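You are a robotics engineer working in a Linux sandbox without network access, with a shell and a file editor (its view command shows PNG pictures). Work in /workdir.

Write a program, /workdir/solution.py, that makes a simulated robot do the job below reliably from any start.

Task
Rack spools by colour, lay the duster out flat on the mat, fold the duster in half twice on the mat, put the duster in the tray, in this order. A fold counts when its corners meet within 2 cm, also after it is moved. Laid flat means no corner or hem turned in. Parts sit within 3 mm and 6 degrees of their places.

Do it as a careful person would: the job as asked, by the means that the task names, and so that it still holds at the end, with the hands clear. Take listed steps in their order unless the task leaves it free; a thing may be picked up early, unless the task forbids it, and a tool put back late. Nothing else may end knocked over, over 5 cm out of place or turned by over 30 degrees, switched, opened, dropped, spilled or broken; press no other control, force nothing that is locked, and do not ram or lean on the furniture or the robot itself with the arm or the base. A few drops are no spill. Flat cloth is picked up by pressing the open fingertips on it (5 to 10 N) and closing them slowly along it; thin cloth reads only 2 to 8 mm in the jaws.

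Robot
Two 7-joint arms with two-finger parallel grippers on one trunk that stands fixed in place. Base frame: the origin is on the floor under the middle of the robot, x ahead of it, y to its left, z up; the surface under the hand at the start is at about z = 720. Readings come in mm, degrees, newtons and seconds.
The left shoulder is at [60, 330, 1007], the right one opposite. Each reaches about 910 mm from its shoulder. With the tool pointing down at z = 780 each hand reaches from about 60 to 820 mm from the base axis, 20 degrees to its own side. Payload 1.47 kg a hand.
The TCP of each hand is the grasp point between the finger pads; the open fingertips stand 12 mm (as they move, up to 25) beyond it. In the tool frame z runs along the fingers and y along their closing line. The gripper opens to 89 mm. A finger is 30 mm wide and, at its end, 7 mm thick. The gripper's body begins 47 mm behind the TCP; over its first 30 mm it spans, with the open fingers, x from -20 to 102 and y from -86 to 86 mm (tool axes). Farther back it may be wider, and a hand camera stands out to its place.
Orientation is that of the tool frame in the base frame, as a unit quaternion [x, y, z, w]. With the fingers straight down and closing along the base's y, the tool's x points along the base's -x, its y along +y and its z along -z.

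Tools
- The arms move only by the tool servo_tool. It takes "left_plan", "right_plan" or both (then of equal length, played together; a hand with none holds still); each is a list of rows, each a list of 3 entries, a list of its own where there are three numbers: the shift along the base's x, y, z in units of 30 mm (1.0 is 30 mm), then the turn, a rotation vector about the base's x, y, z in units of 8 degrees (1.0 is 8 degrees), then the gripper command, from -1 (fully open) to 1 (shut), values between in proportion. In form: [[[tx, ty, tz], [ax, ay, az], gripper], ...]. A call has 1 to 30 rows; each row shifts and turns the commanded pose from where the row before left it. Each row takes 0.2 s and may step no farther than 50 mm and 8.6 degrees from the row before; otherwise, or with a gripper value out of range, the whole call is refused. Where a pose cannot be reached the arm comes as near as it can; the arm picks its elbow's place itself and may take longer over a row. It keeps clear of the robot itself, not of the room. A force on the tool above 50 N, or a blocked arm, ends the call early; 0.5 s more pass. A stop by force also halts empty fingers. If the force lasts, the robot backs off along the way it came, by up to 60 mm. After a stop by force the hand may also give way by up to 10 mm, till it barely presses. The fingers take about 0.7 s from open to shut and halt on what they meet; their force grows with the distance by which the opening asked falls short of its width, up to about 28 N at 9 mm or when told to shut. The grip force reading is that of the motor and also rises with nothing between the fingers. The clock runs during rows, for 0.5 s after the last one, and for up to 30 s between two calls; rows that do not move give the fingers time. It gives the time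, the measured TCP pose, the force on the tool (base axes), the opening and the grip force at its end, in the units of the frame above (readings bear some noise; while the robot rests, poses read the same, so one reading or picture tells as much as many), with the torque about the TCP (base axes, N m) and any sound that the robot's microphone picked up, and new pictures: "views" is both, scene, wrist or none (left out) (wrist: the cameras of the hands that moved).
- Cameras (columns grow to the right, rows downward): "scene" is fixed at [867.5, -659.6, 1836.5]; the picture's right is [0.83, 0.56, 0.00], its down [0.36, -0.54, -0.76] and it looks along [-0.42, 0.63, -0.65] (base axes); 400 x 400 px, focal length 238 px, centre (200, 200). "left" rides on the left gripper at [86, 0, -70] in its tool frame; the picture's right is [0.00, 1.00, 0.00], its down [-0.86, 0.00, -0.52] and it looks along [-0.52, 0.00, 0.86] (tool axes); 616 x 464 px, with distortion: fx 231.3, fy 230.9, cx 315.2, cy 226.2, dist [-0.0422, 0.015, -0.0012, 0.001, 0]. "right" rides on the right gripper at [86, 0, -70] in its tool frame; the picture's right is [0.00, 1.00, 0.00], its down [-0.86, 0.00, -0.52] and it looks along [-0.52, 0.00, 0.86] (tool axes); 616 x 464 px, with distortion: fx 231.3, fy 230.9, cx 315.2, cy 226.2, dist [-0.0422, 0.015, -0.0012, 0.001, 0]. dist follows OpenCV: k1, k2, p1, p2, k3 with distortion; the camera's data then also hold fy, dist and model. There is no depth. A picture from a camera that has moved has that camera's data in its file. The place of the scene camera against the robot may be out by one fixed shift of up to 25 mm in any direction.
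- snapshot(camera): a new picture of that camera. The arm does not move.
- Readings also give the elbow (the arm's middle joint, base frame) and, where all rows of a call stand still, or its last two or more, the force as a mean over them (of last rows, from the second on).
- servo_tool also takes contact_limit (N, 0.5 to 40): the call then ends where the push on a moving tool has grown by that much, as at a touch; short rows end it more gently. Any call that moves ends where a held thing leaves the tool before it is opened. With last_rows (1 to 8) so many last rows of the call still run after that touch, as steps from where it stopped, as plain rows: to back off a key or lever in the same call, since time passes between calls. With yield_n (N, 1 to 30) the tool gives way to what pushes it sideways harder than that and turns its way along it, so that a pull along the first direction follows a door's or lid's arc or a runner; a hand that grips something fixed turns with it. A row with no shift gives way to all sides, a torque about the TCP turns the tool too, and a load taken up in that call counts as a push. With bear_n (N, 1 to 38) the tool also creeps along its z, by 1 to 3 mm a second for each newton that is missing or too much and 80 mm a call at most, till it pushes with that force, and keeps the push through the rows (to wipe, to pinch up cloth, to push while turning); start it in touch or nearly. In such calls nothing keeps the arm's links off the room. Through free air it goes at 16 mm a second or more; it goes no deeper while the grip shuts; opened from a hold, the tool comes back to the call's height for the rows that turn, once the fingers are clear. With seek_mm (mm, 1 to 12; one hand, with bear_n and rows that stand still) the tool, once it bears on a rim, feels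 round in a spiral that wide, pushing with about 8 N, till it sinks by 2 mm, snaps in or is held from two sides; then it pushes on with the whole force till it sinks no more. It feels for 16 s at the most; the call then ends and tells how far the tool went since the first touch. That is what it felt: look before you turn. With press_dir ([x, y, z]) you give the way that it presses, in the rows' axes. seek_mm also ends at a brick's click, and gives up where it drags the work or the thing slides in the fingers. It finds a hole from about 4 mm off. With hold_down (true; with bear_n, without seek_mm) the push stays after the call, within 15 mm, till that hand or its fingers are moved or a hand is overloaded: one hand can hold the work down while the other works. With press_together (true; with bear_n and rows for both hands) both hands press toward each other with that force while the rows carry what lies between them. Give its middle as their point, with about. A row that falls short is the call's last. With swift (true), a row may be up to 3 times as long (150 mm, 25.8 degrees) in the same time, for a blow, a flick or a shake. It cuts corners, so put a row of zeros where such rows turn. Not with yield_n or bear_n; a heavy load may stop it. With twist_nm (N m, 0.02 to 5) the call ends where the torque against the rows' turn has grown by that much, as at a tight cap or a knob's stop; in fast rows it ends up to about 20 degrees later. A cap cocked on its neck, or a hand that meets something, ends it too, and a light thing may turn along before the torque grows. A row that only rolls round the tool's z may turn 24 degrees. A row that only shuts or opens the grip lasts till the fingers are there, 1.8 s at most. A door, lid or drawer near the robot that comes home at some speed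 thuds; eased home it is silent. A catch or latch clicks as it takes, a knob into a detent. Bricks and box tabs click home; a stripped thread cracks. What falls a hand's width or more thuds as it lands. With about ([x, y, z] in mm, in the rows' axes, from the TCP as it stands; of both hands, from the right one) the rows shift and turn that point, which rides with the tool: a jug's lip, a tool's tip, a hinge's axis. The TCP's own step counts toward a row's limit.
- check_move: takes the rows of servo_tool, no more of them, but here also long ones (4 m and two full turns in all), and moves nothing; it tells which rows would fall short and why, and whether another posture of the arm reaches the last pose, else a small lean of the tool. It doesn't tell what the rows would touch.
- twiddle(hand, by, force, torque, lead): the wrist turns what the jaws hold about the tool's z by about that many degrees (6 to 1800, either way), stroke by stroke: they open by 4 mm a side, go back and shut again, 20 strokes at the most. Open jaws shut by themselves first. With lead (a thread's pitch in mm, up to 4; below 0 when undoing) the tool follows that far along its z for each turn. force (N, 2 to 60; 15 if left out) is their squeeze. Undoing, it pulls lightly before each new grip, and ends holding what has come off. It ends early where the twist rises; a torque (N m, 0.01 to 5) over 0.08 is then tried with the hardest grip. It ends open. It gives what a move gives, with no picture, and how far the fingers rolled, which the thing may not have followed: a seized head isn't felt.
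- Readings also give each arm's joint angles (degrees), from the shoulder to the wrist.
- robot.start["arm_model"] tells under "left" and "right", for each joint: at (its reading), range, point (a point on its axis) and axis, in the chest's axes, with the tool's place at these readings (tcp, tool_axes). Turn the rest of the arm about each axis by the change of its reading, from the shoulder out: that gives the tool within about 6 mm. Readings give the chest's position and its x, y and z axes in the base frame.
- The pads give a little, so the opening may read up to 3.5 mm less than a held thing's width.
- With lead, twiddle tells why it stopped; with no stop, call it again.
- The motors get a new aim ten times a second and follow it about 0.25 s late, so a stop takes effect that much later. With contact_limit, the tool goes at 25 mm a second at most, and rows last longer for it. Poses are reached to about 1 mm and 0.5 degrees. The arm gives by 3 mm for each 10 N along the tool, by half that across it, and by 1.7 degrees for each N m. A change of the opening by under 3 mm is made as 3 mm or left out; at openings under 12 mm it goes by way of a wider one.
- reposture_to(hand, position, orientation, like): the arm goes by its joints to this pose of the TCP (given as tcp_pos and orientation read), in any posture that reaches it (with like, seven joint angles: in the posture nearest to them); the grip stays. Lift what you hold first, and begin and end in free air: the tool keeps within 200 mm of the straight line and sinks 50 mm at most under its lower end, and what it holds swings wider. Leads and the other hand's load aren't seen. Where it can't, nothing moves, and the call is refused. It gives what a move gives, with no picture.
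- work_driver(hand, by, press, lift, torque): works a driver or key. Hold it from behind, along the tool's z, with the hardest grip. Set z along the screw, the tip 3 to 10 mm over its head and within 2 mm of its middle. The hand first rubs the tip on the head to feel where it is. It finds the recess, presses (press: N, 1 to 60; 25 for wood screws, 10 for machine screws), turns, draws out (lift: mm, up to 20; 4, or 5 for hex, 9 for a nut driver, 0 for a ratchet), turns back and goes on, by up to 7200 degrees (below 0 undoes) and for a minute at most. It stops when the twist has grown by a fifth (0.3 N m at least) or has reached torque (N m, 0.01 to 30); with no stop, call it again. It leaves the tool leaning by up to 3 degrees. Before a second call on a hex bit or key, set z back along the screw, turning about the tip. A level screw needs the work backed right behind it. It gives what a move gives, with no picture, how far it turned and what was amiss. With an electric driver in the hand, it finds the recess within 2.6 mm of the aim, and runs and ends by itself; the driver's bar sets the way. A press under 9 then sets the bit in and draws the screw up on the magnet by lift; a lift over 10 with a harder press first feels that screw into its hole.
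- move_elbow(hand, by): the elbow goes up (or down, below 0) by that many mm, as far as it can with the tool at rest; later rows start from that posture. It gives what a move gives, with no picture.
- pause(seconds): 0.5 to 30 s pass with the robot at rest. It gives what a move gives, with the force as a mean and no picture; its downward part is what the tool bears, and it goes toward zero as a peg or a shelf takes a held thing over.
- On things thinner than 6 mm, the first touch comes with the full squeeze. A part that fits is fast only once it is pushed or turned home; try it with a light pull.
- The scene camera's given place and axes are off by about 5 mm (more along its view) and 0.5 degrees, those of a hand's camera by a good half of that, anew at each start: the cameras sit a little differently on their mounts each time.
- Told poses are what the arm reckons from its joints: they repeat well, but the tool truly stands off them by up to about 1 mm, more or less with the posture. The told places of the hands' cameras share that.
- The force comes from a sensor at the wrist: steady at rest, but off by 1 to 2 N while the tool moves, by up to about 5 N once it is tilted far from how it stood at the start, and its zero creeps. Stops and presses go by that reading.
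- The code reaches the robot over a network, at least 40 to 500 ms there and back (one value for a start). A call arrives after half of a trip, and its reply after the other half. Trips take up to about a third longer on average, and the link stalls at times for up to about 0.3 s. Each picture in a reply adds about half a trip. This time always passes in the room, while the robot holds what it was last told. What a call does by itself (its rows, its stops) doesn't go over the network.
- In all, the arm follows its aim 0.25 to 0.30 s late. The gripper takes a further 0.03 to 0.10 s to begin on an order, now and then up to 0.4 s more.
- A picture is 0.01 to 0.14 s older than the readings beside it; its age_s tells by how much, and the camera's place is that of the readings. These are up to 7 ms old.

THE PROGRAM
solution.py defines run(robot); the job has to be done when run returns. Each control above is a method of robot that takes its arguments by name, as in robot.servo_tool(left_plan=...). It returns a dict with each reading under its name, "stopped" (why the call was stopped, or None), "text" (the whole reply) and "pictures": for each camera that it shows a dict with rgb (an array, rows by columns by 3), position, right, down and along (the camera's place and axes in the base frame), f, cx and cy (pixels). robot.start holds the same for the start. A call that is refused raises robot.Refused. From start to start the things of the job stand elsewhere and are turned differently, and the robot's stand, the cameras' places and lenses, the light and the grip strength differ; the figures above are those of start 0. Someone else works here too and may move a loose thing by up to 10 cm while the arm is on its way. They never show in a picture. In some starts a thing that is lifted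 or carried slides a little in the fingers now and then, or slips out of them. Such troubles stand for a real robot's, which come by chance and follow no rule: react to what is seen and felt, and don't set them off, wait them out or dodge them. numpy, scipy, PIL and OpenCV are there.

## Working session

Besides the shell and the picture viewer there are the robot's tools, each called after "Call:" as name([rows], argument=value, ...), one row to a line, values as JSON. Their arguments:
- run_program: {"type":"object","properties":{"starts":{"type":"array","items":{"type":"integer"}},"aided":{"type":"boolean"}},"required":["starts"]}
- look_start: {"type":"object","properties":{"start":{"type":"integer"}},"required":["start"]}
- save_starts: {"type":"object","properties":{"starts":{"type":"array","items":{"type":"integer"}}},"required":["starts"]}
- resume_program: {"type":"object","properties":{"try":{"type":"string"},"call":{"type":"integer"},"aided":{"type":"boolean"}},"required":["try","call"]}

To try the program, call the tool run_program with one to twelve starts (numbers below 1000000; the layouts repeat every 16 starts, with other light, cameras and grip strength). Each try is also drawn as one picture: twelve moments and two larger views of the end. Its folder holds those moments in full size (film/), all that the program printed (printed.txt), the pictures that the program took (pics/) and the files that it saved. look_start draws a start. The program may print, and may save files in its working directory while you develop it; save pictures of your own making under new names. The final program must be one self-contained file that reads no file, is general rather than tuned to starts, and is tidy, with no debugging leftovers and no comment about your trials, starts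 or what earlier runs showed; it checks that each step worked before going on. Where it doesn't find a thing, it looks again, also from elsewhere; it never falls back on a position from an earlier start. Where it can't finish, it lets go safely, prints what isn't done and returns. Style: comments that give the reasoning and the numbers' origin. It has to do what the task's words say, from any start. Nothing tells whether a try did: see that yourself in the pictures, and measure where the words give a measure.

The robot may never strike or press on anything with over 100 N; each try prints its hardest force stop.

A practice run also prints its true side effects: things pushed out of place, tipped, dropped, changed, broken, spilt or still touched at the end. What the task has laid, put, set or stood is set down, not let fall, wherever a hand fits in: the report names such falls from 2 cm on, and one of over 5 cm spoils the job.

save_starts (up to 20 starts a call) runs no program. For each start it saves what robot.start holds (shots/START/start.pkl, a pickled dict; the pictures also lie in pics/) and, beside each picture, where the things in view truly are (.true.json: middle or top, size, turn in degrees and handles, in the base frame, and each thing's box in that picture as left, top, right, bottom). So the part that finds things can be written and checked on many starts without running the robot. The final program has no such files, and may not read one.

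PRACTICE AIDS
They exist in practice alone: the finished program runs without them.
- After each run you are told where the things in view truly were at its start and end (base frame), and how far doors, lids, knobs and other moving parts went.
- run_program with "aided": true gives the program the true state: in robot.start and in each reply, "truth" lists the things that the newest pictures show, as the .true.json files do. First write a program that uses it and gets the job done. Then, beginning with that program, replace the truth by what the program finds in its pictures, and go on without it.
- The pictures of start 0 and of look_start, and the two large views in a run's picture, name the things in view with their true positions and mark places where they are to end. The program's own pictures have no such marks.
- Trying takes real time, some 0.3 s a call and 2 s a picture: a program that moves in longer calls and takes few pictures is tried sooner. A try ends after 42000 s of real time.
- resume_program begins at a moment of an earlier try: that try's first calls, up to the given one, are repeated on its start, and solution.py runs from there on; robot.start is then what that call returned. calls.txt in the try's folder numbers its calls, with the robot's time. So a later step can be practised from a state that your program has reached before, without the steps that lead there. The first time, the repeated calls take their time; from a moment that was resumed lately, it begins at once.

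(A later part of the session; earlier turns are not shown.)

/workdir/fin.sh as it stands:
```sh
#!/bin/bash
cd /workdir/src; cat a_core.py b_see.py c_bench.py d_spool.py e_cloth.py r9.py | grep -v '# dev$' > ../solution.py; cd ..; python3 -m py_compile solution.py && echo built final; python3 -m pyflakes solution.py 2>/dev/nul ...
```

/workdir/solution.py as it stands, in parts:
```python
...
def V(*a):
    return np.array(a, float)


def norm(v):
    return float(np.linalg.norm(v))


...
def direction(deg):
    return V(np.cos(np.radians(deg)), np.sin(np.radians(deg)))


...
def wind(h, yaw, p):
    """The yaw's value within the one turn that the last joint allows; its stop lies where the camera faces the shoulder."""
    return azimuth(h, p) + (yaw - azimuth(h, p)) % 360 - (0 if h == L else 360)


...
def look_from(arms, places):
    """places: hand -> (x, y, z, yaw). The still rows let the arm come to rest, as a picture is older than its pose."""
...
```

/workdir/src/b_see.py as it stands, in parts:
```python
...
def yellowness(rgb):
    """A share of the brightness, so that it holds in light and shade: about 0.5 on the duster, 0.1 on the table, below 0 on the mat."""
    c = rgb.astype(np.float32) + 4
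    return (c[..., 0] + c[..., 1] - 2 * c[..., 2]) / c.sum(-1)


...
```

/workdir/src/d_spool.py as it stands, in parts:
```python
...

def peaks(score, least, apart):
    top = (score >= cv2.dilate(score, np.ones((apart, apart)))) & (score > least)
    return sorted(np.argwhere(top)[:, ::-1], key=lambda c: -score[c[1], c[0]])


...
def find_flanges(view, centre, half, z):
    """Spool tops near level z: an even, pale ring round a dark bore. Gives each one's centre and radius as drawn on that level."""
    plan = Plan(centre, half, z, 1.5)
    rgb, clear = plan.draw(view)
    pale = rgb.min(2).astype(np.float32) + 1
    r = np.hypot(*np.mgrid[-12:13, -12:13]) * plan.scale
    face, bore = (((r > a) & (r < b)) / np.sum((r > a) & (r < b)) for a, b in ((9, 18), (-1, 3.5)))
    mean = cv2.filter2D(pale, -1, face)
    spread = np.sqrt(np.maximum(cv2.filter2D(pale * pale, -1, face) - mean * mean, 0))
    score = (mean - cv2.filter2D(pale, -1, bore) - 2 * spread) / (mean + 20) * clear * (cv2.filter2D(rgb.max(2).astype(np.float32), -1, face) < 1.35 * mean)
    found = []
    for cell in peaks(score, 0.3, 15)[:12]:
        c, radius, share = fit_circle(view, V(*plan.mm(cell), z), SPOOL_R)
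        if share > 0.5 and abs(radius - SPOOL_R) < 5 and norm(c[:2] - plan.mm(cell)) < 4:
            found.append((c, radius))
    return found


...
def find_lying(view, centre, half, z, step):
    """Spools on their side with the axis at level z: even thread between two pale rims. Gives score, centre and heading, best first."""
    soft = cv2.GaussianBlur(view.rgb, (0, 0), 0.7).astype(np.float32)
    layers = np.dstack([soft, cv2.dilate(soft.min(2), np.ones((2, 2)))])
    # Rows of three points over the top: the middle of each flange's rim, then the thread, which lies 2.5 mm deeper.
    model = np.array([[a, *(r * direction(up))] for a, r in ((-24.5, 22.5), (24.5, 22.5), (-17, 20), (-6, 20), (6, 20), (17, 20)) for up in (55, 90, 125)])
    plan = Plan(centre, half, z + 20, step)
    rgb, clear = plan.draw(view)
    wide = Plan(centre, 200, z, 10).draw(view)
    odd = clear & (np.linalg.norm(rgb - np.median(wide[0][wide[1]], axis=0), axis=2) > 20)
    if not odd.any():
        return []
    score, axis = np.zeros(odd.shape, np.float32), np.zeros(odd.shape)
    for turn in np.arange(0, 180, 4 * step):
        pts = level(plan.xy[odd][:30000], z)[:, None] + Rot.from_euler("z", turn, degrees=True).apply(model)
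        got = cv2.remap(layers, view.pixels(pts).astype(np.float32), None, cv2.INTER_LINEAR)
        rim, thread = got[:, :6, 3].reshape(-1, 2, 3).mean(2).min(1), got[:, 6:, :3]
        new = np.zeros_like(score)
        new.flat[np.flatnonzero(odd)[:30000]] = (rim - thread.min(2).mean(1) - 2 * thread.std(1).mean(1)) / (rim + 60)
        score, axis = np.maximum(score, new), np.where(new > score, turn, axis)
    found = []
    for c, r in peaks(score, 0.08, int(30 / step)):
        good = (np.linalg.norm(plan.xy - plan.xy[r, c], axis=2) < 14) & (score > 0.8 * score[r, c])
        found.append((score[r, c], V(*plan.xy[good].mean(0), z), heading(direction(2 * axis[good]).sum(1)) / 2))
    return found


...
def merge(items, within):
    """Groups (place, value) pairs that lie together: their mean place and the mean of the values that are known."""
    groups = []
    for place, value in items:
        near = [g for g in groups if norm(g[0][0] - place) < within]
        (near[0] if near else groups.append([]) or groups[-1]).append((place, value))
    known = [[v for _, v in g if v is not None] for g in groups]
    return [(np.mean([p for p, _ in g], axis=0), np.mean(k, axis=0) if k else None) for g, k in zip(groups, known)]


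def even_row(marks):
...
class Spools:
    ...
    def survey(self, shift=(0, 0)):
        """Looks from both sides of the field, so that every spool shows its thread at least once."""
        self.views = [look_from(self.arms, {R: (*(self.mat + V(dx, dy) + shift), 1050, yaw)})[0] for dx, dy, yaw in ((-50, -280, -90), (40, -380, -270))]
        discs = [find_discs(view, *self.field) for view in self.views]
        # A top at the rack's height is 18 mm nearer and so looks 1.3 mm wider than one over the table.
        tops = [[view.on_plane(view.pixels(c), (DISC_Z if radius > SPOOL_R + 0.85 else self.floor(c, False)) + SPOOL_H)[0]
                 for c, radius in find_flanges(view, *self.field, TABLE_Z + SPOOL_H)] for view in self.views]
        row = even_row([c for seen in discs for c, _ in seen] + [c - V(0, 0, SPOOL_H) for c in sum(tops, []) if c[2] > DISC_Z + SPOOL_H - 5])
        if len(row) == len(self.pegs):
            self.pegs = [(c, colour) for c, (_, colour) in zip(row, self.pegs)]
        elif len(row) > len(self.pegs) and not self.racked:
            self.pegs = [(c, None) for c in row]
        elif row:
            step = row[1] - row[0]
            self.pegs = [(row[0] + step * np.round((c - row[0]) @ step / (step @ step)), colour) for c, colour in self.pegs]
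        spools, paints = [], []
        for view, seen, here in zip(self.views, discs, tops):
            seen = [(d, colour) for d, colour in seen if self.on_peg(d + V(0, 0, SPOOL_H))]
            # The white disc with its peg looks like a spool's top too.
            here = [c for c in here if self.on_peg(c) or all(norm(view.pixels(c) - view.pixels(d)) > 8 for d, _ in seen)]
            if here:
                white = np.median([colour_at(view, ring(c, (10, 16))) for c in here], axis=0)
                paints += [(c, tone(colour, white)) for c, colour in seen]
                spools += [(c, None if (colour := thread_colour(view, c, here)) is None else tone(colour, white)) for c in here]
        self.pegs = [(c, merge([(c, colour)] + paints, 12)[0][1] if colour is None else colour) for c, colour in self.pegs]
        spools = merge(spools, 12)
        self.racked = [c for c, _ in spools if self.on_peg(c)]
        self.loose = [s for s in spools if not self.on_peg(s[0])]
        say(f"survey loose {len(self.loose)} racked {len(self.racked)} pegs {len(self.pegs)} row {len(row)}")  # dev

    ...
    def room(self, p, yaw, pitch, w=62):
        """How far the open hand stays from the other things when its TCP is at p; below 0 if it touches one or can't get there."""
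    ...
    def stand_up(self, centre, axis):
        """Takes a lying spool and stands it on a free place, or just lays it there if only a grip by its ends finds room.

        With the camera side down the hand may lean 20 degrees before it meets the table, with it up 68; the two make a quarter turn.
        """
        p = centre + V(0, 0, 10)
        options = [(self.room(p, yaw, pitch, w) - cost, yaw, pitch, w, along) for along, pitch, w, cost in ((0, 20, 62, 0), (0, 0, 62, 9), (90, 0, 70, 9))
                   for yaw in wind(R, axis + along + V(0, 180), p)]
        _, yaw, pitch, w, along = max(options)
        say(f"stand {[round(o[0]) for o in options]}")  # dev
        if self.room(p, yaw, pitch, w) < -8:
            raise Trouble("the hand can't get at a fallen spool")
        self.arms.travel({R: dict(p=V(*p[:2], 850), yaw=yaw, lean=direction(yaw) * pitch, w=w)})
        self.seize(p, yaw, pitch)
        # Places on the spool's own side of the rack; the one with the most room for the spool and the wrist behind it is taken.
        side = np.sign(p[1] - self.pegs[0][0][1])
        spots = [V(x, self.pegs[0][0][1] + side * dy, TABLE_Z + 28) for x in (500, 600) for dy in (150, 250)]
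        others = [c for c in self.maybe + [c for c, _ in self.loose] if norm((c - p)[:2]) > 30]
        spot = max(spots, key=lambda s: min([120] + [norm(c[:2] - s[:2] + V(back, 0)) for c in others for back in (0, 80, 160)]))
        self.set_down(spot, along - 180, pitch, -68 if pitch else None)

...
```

```bash
cd /workdir && sed -n 371,742p src/e_cloth.py
```

```text
        for _ in range(8):
            self.park(R)
            tip, inward = self.trail()
            # A short trail means that the left hand isn't at a corner; it then changes over to the one that it has found.
            if not tries or norm(tip - self.arms.tips(L)[:2]) < (205 if swapped else 300):
                self.let_go(L)
                self.park(R)
                self.take_tip(L, tip, inward)
                tries, swapped = 2, True
                continue
            self.pinch(R, tip + inward * 22, heading(-inward), 56, inward * 8)
            if self.lay_triangle(least):
                self.let_go(L)
                return
            self.let_go(R)
            tries, swapped, least = tries - 1, False, least - 8
        raise Trouble("the duster stays bunched")

    def take_apex(self):
        """Two corners lie at the triangle's apex: swings the upper one to the left, with the right hand giving way, and pinches it."""
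        first = self.glance(L)
        say_cloth("triangle", first)  # dev
        apex = first.rim[np.argmax(first.rim[:, 0])]
        hem = unit(apex - first.rim[np.argmax(first.rim[:, 1])])
        spot, clear = apex - hem * 70 - perp(hem) * 45, 0
        for k, run in enumerate((60, 40, 40)):
            start = spot + perp(hem) * clear
            self.carry({R: dict(d=V(*perp(hem) * (run - 25), 0), yaw=-58)}, step=10)
            self.drag({L: Stroke(start, start + perp(hem) * run, 180)})
            o = self.glance(L)
            tip = o.sharpen(o.rim[np.argmax(o.rim @ (perp(hem) + 0.5 * hem))])
            clear = np.linalg.norm(first.rim - tip, axis=1).min()
            say(f"advance {clear:.0f} {o.wedge(tip, 26)[1]:.0f}")  # dev
            # A finger's width beyond the old outline, the pinch meets this layer alone.
            if clear > 30 - 10 * k:
                self.carry({R: dict(yaw=-80)})
                self.take_across(o, tip)
                return
        raise Trouble("the upper corner does not come free")

    def take_far_corners(self, o):
        right, left = o.tips()[1:3]
        self.park(L)
        self.take_tip(R, right, o.wedge(right)[0])
        self.take_across(o, left)

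    def spread(self):
        """Lifts the duster by the two neighbouring corners that the hands hold, and lays it out away from the robot.

        It lands short of the mat and is drawn onto it: the mat's edge catches any corner that is turned under, and turns it out.
        """
        arms, mat = self.arms, self.mat
        grip, edge = arms.tips(R)[:2], (arms.tips(L) - arms.tips(R))[:2]
        span, turn = norm(edge) - 10, 93 - heading(edge)
        yaw = {h: arms.yaw_lean(h)[0] for h in HANDS}

        def both(xy, height, turned, hanging):
            """The hands tilt as the cloth comes to hang, so that it doesn't kink at the jaws; the right wrist keeps 215 from the trunk."""
            across = direction(93 - turn * (1 - turned))
            at = {R: xy, L: xy + across * span}
            room = np.degrees(np.arcsin(np.clip((xy[0] - 215) / (WRIST + 26), 0, 1)))
            base = {R: -perp(across) * min(60 * hanging, room), L: -across * 45 * hanging}
            yaws = {R: yaw[R] + turn * turned, L: yaw[L] + turn * turned - 45 * hanging}
            z = {R: MAT_Z + height, L: MAT_Z + height - 25 * hanging}
            return {h: tips_at(at[h], z[h], yaws[h], lean_for(h, V(*at[h], z[h] + 26), base=base[h]), 0) for h in HANDS}

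        draw = np.clip(mat[0] - 385, 0, 130)
        hang, start = V(510, mat[1] - 100), mat + V(-157 - draw, -100)
        self.carry(both(grip, 60, 0, 0.1) | {"step": 20}, both((grip + hang) / 2, 200, 0.5, 0.6), both(hang, 320, 1, 1), step=30)
        span = self.tauten(280, 10) - 10
        self.shake(HANDS, V(1, 0))
        peek("hanging")  # dev
        self.carry(both(start, 290, 1, 1), rest(HANDS, 4))
        legs = []
        for run, height in ((0, 262), (22, 225), (80, 190), (150, 155), (215, 112), (215 + draw, 112), (265 + draw, 62), (295 + draw, 15)):
            # The left pinch sits 15 farther from its tip than the right one, and so has less far to go.
            up = height / 270
            legs.append(both(start + V(run, 0), height, 1, up) | {L: both(start + V(run - 15 * (1 - up), 0), max(height, 20), 1, up)[L]})
        self.carry(*legs, step=30)
        ends = {h: (arms.tips(h)[:2], yaw[h] + turn) for h in HANDS}
        self.carry({h: self.pinch_aim(h, xy, MAT_Z + 3, a, 0) if self.can_pinch(h, xy, a, 0) else self.hold_at(h, xy, 3, a)
                    for h, (xy, a) in ends.items()}, step=9)
        peek("laid")  # dev
        self.unpinch(L, R)

    def stroke(self, corner, tip, inward, shift, depth=10, under=False):
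        """The stroke that takes a corner's tip by this shift, as an entry for drag. It stays on the mat and off the rack.

        Where the tip may curl under, the fingers land moving inward, which rolls it out, and iron it at the end.
        """
        h, start = R if corner < 2 else L, tip + inward * (depth + 4 * under)
        end = self.mat + np.clip(start + shift - inward * 10 * under - self.mat, (-170, -160), 168)
        return {h: Stroke(start, end, wind(h, heading(inward) + (90 if corner % 2 else -90), start), inward * under)}

    def bend_back(self, h, tip, inward):
        """A standing tip springs up again if it is only pressed. Clamps it, peels its corner up and so bends the tip the other way."""
        arms = self.arms
        turn = wrap(-90 * SIDE[h] - heading(inward))

        def at(run, height, part, w=0):
            xy, yaw = tip + inward * run, 180 * SIDE[h] - turn * (1 - part)
            lean = lean_for(h, V(*xy, MAT_Z + height + 26), direction(yaw), direction(heading(inward) + turn * part) * 68 * part, 634)
            return {h: tips_at(xy + direction(yaw) * np.clip(lean @ direction(yaw), -7, 7), MAT_Z + height, yaw, lean, w)}

        arms.travel(at(0, 85, 0, 36))
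        arms.move(at(0, 25, 0, 36))
        arms.move(at(0, 3.2, 0, 36), at(0, 3.2, 0) | {"rows": 4}, rest([h], 3), step=8)
        say("clamp", [h])  # dev
        if arms.gap(h) > 0.6:
            peel = [at(120 * (1 - np.cos(np.radians(a))), 3 + 105 * np.sin(np.radians(a)), a / 90) for a in range(15, 91, 15)]
            arms.move(*peel, rest([h], 2), *peel[-2::-1], at(-4, 14, 0), step=15, turn=6, may_stop=True)
        arms.move({h: dict(w=30)}, rest([h]), {h: dict(d=V(0, 0, 90))}, may_stop=True)

    def smooth(self):
        """Looks and works on the corners by turns until the duster lies flat on the mat. Gives how it then lies."""
        stroked, faults, bends, turns = [], [], [0] * 4, [0] * 4
        # The left hand's pinch leaves its corner curled under.
        curled, just_turned = {2}, 2
        for k in range(16):
            o = self.survey()
            say_cloth(f"LOOK smooth {k}", o)  # dev
            if o.area < 0.55 * HEMS.prod():
                break
            lie = Lie(o, self.mat)
            say(f"sides {(np.tile(lie.hems, 2) - lie.lack).round()} dent {lie.dents.round()} gaps {lie.gaps.round()} lifts {lie.lifts.round()} angles {np.round(lie.angles)} skew 0 off {lie.off.round()} fault {lie.fault:.1f}")  # dev
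            # A turned corner or hem shows as 12 or more; 5 makes for the best folds, and 8 will do if strokes get no further.
            if lie.on_mat and lie.fault < np.clip(3.5 + 0.5 * k, 5, 8):
                return lie
            faults.append(lie.fault)
            if k > 8 and min(faults[-6:]) > 0.8 * min(faults[:-6]):
                break
            standing = [i for i in lie.standing if bends[i] < 2]
            if just_turned is None and standing and lie.fault < 20:
                i = max(standing, key=lambda i: lie.lifts[i])
                bends[i] += 1
                say(f"pair bend{i}")  # dev
                self.bend_back(R if i < 2 else L, lie.tips[i], lie.inward(i))
            elif just_turned is None and lie.blunt:
                just_turned = i = lie.blunt[k % len(lie.blunt)]
                if turns[i] > 1:
                    break
                self.turn_out(lie, i, lie.lifts[i] > 9 and not turns[i])
                turns[i] += 1
                curled.add(i)
            else:
                # Opposite corners are stroked together, so that the cloth is stretched and not just shifted.
                moves = lie.stretch()
                need = np.linalg.norm(moves, axis=1) + 500 * (np.arange(4) == just_turned)
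                pair = max(((0, 2), (1, 3)), key=lambda p: need[list(p)].sum() * (0.5 if [p] == stroked[-1:] else 1))
                astray = norm(lie.off) > 45 or (not lie.on_mat and lie.fault < 8)
                if astray and just_turned is None and set(stroked[-2:]) != {(0, 3), (1, 2)}:
                    # Cloth can only be pulled, so it goes to its place by the leading corners first.
                    pair = next(p for p in ((0, 3), (1, 2))[::1 if lie.off[0] < 0 else -1] if [p] != stroked[-1:])
                    moves = lie.home - lie.tips
                stroked.append(pair)
                say("pair " + "".join(f"{i}" + "un" * (i in curled) for i in pair))  # dev
                # Every other time a pleated corner is taken at its very tip, lest the fingers pin the pleat.
                depths = 10 - 7 * (lie.gaps > 12) * (stroked.count(pair) % 2 == 0)
                first, second = (self.stroke(i, lie.tips[i], o.wedge(lie.tips[i], 26)[0], moves[i], depths[i], i in curled) for i in pair)
                self.drag(first | second)
                just_turned = None
        raise Trouble("the duster does not come flat")

    def turn_out(self, lie, i, on_top):
        """A flap that lies on top is brushed outward. One underneath clings to the mat, and unrolls if the cloth over it is drawn inward."""
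        inward, gap = lie.inward(i), lie.gaps[i]
        say(f"pair {'sweep' if on_top else 'roll'}{i}")  # dev
        if on_top:
            self.drag(self.stroke(i, lie.tips[i], inward, -inward * min(1.6 * gap, 100), min(0.7 * gap, 45)))
        else:
            self.drag(self.stroke(i, lie.frame[i] + inward * gap, inward, inward * np.clip(2 * gap + 5, 32, 70), 25))

    def lay_flat(self):
        """A duster that came out nearly open is lifted once more by its far corners; otherwise it all begins from one corner."""
        o = self.search()
        relay, self.worth_relaying = self.worth_relaying and o.area > 0.8 * HEMS.prod(), False
        if relay:
            say("* relay")  # dev
            self.take_far_corners(o)
        else:
            self.double(o)
            self.take_apex()
            self.worth_relaying = self.stiff_way_round
        self.spread()
        return self.smooth()


class Duster(Flattener):
    """Folds the flat duster twice and puts it in the tray. The packet ends with its four free corners near right."""

    def __init__(self, arms, mat):
        super().__init__(arms, mat)
        self.hems = HEMS

    def take_middles(self, q):
        """Pinches the middles of the side hems, half a finger's width in. A miss may have dragged the hem, so that hand looks again."""
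        missed, across = HANDS, perp(unit(q[1] - q[0] + q[2] - q[3]))
        for k in range(3):
            spots = {}
            for h in missed:
                if k:
                    self.let_go(h)
                near, far = (self.glance(h).corners() if k else q)[[3, 2] if h == L else [0, 1]]
                xy = (near + far) / 2 - across * SIDE[h] * 14
                spots[h] = xy, wind(h, heading(across * SIDE[h]), xy)
            missed = self.nip(spots, round(self.hems[0] / 6) + 5 * k)
            if not missed:
                return
        raise Trouble("the fingers do not catch a hem")

    def fold_once(self, lie):
        """Lifts the duster by its middle line, so that the halves hang side by side with their hems level, and lays it down crease away.

        The left hand keeps hold of the crease. Gives the near right and near left corners.
        """
        arms, self.hems = self.arms, lie.hems
        self.take_middles(lie.frame)
        self.folded, self.worth_relaying = True, False
        half = self.hems[0] / 2 + 2.5
        span = norm((arms.tips(L) - arms.tips(R))[:2])
        # The crease goes no farther out than lets the left hand reach its right end, 750 from the shoulder.
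        aside = SHOULDER[L][1] - self.mat[1] - 33 + span / 2
        crease = np.clip(SHOULDER[L][0] + np.sqrt(max(750 ** 2 - aside ** 2, 0)) - self.mat[0], -10, 29)
        # The hems land 76 short of their place, but on the table, and so are dragged straight.
        start = max(crease - half - 76, -222)

        def both(run, height):
            return {h: self.hold_at(h, self.mat + V(start + run, 33 + SIDE[h] * span / 2), height, 90 * SIDE[h]) for h in HANDS}

        self.carry({h: dict(d=V(0, 0, 50)) for h in HANDS}, {h: self.hold_at(h, arms.tips(h)[:2], half + 5, arms.yaw_lean(h)[0]) for h in HANDS},
                   both(0, half + 5), rest(HANDS, 5), step=20)
        self.carry(*[both((half - 23) * np.sin(a) + 25 * a, 8 + (half - 23) * np.cos(a)) for a in np.radians(range(15, 91, 15))],
                   both(crease - start, 8) | {"step": 15}, step=20)
        peek("fold 1 held")  # dev
        self.slide_off(R, V(1, 0))

        # If the corners meet, the outline is half the duster with square near corners. Two layers show some mm wider than one.
        o = self.glance(R)
        say_cloth("fold 1", o)  # dev
        near = o.rim[o.rim[:, 0] < o.rim[:, 0].min() + 95]
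        (edge, right), left = near.min(0), near[:, 1].max()
        notch = max(np.linalg.norm(near - (edge, y), axis=1).min() for y in (right, left))
        depth = np.ptp(o.rim[abs(o.rim[:, 1] - right - 45) < 15, 0])
        say(f"width {left - right:.0f} depth {depth:.0f} right {notch:.0f}")  # dev
        if notch > 12 or abs(left - right - 6 - self.hems[1]) > 9 or abs(depth - 2 - half) > 8:
            raise Trouble("the first fold is askew")
        return o.corners()[[0, 3]]

    def fold_again(self, right, left):
        """Turns the left half over like a page: the crease's left end swings round its middle to its right end. Gives the packet's middle.

        The swing goes low, 25 degrees over the mat on the robot's side, so the crease stays taut and drives both layers ahead of it.
        """
        arms = self.arms
        v = unit(left - right)
        u = -perp(v)
        grip, yaw = arms.tips(L)[:2], arms.yaw_lean(L)[0]
        radius = (grip - (left + right) / 2) @ v + 1.5
        # A hand that leans out to reach carries the pinch a quarter mm beyond its aim for each degree.
        beyond = 0.5 - 0.25 * norm(lean_for(L, V(*grip - 2 * radius * v, MAT_Z + 34)))
        turn, (flat, steep) = [], direction(25)
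        for deg in range(15, 181, 15):
            c, s = direction(deg)
            xy = grip + v * radius * (c - 1) + u * (beyond * deg / 180 - radius * s * flat)
            turn.append({L: self.hold_at(L, xy, 8 + radius * s * steep, yaw + deg)})
        self.park(R)
        self.carry(*turn, step=20, turn=6)
        peek("packet turned")  # dev
        self.slide_off(L, u, 2)

        # The lower corners haven't moved, so whatever now sticks out beyond them is an upper one that went too far.
        o = Outline([look_down(arms, right + (u + v) * 70, 950)], self.mat, MAT_Z + 4)
        past = ((right - o.rim[np.linalg.norm(o.rim - o.corners()[0], axis=1) < 40]) @ np.c_[u, v]).max(0)
        say(f"* past {past.round()}")  # dev
        if norm(past.clip(0)) > 14:
            raise Trouble("the second fold is askew")
        return o.centre

    def inspect(self, xy):
        """Looks at the packet about this spot from above and at a slant. Gives its outline, how far its top layer ends short, and its flaw.

        The inner corners are hidden, so the flaw is the worst of all signs of a stray corner: in mm beyond what a packet shows whose
        corners lie within about 13 mm. At a flaw of 4 they may be the full 20 apart.
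        """
        o = Outline([look_down(self.arms, xy, 950)], self.mat, MAT_Z + 4)
        if norm(o.centre - xy) > 45:
            o = Outline([look_down(self.arms, o.centre, 950)], self.mat, MAT_Z + 4)
        say_cloth(f"packet {o.area / (HEMS.prod() / 4):.2f}", o)  # dev
        if not 0.86 < o.area / (HEMS.prod() / 4) < 1.14:
            raise Trouble("the duster is not folded in four")
        (short, size), q = o.layers(), o.corners()
        over = size - self.hems[::-1] / 2
        both = Outline(o.views + look_from(self.arms, {L: (*(q[0] + unit(o.centre - q[0]) * 130), 880, 225)}), self.mat, MAT_Z + 1.5)
        say(f"layers {short} over {over.round(1)} high {both.lift(q[0]):.0f}")  # dev
        say(f"* b{both.bulge(q):.0f} r{1000 * o.roughness():.0f}")  # dev
        return o, short, max(norm(short) - 8.5, abs(over[0] - 1.5) - 6, over[1] - 7, both.lift(q[0]) - 11.5, both.bulge(q) - 12,
                             1000 * o.roughness() - 15)

    def even(self, o, short):
        """Strokes the packet's top layer out to the corners below it, and irons its tip."""
        q = o.corners()
        u, v = unit(q[1] - q[0]), unit(q[3] - q[0])
        shift = -(short[0] + 2) * v - short[1] * u
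        start = q[0] - shift + (u + v) * 24
        self.drag({L: Stroke(start, start + shift, wind(L, heading(u + v) + 90, start), skim=-(u + v) * 18)})

    def carry_to_tray(self, o):
        """Takes the packet by its closed corner, where all layers hang together, and draws it low into the tray. Gives where it then lies."""
        arms, q = self.arms, o.corners()
        u, v, way = (unit(c - q[0]) for c in q[[1, 3, 2]])
        spot = q[2] - way * 5
        arms.travel({L: self.hold_at(L, spot + way * 20, 150, wind(L, heading(-way), spot), 50)})
        # The pinch would draw the top layer in, so the right hand holds it; well away from its tip, which could hook on a finger.
        self.press(R, q[0] + u * 66 + v * 30, wind(R, heading(v), q[0]), 56, -v * 7)
        yaw = self.pinch(L, spot, heading(-way), 50, -way * 3, 12)
        self.rise(R)
        peek('packet pinched')  # dev
        # Place in the tray's axes, height and roll. The roll keeps the jaws in line with the cloth that trails over the rim; the
        # last two stops draw the free corners off the rim and leave the packet, 145 wide, in the middle of the 210.
        axes = np.array([direction(self.tray[2]), direction(self.tray[2] + 90)])
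        route = [(self.tray[:2] + V(x, y) @ axes, height, roll)
                 for x, y, height, roll in ((-30, -130, 40, 35), (15, 30, 40, 35), (25, 76, 16, 14), (66, 62, 5, 0))]
        route = [(spot + way * 25, 35, 10)] + [stop for stop in route[:2] if stop[0][1] > spot[1] + 30] + route[2:]
        try:
            self.carry(*[{L: tips_at(xy, MAT_Z + height, yaw, lean_for(L, V(*xy, 750 + height), base=perp(way) * roll, limit=634), 0)}
                         for xy, height, roll in route], step=10)
        except Trouble:
            xy = arms.tips(L)[:2] - way * 80
            self.let_go(L)
            return xy
        peek('packet carried')  # dev
        self.let_go(L)
        self.press(L, route[-1][0] - way * 10, yaw, 0)
        return self.tray[:2]

    def stow(self, xy, allowed):
        """Returns once the packet is seen wholly within the tray's walls with no more than the allowed flaw."""
        strokes = 2
        for _ in range(7):
            self.rise(L)
            self.park(R)
            self.tray = find_tray(self.arms, self.mat)
            o, short, flaw = self.inspect(xy)
            xy, stowed = o.centre, from_tray(self.tray, o.rim).max() < 108
            say(f"stowed {stowed}")  # dev
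            # Only the mat holds the lower layers against a stroke; in the tray the whole packet would slide.
            if norm(short) > 8.5 and strokes and not stowed:
                strokes -= 1
                self.even(o, short)
            elif flaw > (allowed if stowed else 3):
                raise Trouble("the corners do not meet")
            elif stowed:
                return
            else:
                xy, strokes = self.carry_to_tray(o), 2
        raise Trouble("the duster does not go into the tray")

    def fold_and_stow(self, attempts=16):
        """True once the duster is seen folded in the tray. After any trouble it starts anew from how the duster then lies."""
        for attempt in range(attempts):
            try:
                lie = self.lay_flat()
                say("FLAT")  # dev
                # Each attempt leaves creases behind, so later ones may come nearer to the 20 mm that the job allows.
                self.stow(self.fold_again(*self.fold_once(lie)), min(attempt / 4, 3))
                return True
            except SETBACKS as trouble:
                say("TROUBLE " + str(trouble), HANDS)  # dev
                if not isinstance(trouble, Trouble): log(__import__("traceback").format_exc())  # dev
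                print("Starting the duster over:", trouble)
                self.put_aside()
        return False
```

```bash
cd /workdir && python3 - <<'E'
import re
def sub(f,a,b):
    s=open(f).read(); assert s.count(a)==1,(f,a,s.count(a)); open(f,'w').write(s.replace(a,b))
sub('src/b_see.py','about 0.5 on the duster, 0.1 on the table, below 0 on the mat','about 0.5 on the duster, 0 on the table and less on the mat')
f='src/d_spool.py'
sub(f,'''    score = (mean - cv2.filter2D(pale, -1, bore) - 2 * spread) / (mean + 20) * clear * (cv2.filter2D(rgb.max(2).astype(np.float32), -1, face) < 1.35 * mean)
''','''    colourless = cv2.filter2D(rgb.max(2).astype(np.float32), -1, face) < 1.35 * mean
    score = (mean - cv2.filter2D(pale, -1, bore) - 2 * spread) / (mean + 20) * clear * colourless
''')
sub(f,'''    model = np.array([[a, *(r * direction(up))] for a, r in ((-24.5, 22.5), (24.5, 22.5), (-17, 20), (-6, 20), (6, 20), (17, 20)) for up in (55, 90, 125)])
''','''    rows = (-24.5, 22.5), (24.5, 22.5), (-17, 20), (-6, 20), (6, 20), (17, 20)
    model = np.array([[a, *(r * direction(up))] for a, r in rows for up in (55, 90, 125)])
''')
sub(f,'''        self.views = [look_from(self.arms, {R: (*(self.mat + V(dx, dy) + shift), 1050, yaw)})[0] for dx, dy, yaw in ((-50, -280, -90), (40, -380, -270))]
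''','''        self.views = [look_from(self.arms, {R: (*(self.mat + V(dx, dy) + shift), 1050, yaw)})[0]
                      for dx, dy, yaw in ((-50, -280, -90), (40, -380, -270))]
''')
sub(f,'''        options = [(self.room(p, yaw, pitch, w) - cost, yaw, pitch, w, along) for along, pitch, w, cost in ((0, 20, 62, 0), (0, 0, 62, 9), (90, 0, 70, 9))
                   for yaw in wind(R, axis + along + V(0, 180), p)]
''','''        options = [(self.room(p, yaw, pitch, w) - cost, yaw, pitch, w, along)
                   for along, pitch, w, cost in ((0, 20, 62, 0), (0, 0, 62, 9), (90, 0, 70, 9)) for yaw in wind(R, axis + along + V(0, 180), p)]
''')
sub(f,'''        near = [g for g in groups if norm(g[0][0] - place) < within]
        (near[0] if near else groups.append([]) or groups[-1]).append((place, value))
''','''        near = [g for g in groups if norm(g[0][0] - place) < within]
        if near:
            near[0].append((place, value))
        else:
            groups.append([(place, value)])
''')
sub(f,'''def peaks(score, least, apart):
    top = (score >= cv2.dilate(score, np.ones((apart, apart)))) & (score > least)''','''def peaks(score, least, spacing):
    top = (score >= cv2.dilate(score, np.ones((spacing, spacing)))) & (score > least)''')
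E
./fin.sh; python3 - <<'E'
import ast,builtins,sys
src=open('/workdir/solution.py').read()
t=ast.parse(src)
# crude undefined-name and unused-definition check
import symtable
st=symtable.symtable(src,'s','exec')
glob={s.get_name() for s in st.get_symbols() if s.is_assigned() or s.is_imported() or s.is_namespace()}
def walk(tb):
    for s in tb.get_symbols():
        if s.is_global() and s.is_referenced() and s.get_name() not in glob and not hasattr(builtins,s.get_name()): print('undefined',tb.get_name(),s.get_name())
        if tb.get_type()=='function' and s.is_local() and s.is_assigned() and not s.is_referenced() and s.get_name()!='_':
            used=any(c.lookup(s.get_name()).is_free() for c in alltabs(tb) if s.get_name() in c.get_identifiers())
            if not used: print('unused local',tb.get_name(),s.get_name())
    for c in tb.get_children(): walk(c)
def alltabs(tb):
    for c in tb.get_children():
        yield c; yield from alltabs(c)
walk(st)
import re
attrs={n.attr for n in ast.walk(t) if isinstance(n,ast.Attribute)}
names={n.id for n in ast.walk(t) if isinstance(n,ast.Name) and isinstance(n.ctx,ast.Load)}
for n in ast.walk(t):
    if isinstance(n,ast.FunctionDef) and n.name not in attrs|names and n.name not in('run','__init__'): print('unused def',n.name)
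for g in glob:
    if g not in names and g!='run': print('unused global',g)
defs={n.name for n in ast.walk(t) if isinstance(n,ast.FunctionDef)}|{n.attr for n in ast.walk(t) if isinstance(n,ast.Attribute) and isinstance(n.ctx,ast.Store)}
for n in ast.walk(t):
    if isinstance(n,ast.Attribute) and isinstance(n.value,(ast.Name,ast.Attribute)):
        b=n.value.id if isinstance(n.value,ast.Name) else n.value.attr
        if b in('self','arms','o','lie','view','plan','first','both','duster','spools') and n.attr not in defs: print('attr?',b,n.attr,n.lineno)
E
```

```text
built final
1734 solution.py
unused local tips angle
unused local tips rim
unused local lift out
unused local lift near
unused local bulge strip
unused local find_mat x
unused local find_mat y
unused local find_mat ahead
unused local find_mat aside
unused local find_mat z
unused local find_mat yaw
unused local thread_colour facing
unused local survey step
unused local survey paints
unused local survey white
unused local survey colour
unused local pairs s
unused local room hand
unused local carry things
unused local carry low
unused local carry foot
unused local carry xy
unused local fallen standing
unused local stand_up side
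unused local survey x
unused local survey z
unused local survey yaw
unused local tauten u
unused local tauten more
unused local shake jerks
unused local shake d
unused local unpinch w
unused local unpinch more
unused local slide_off xy
unused local slide_off yaw
unused local drag aim
unused local trail start
unused local both at
unused local both base
unused local both yaws
unused local both z
unused local carry_to_tray axes
```

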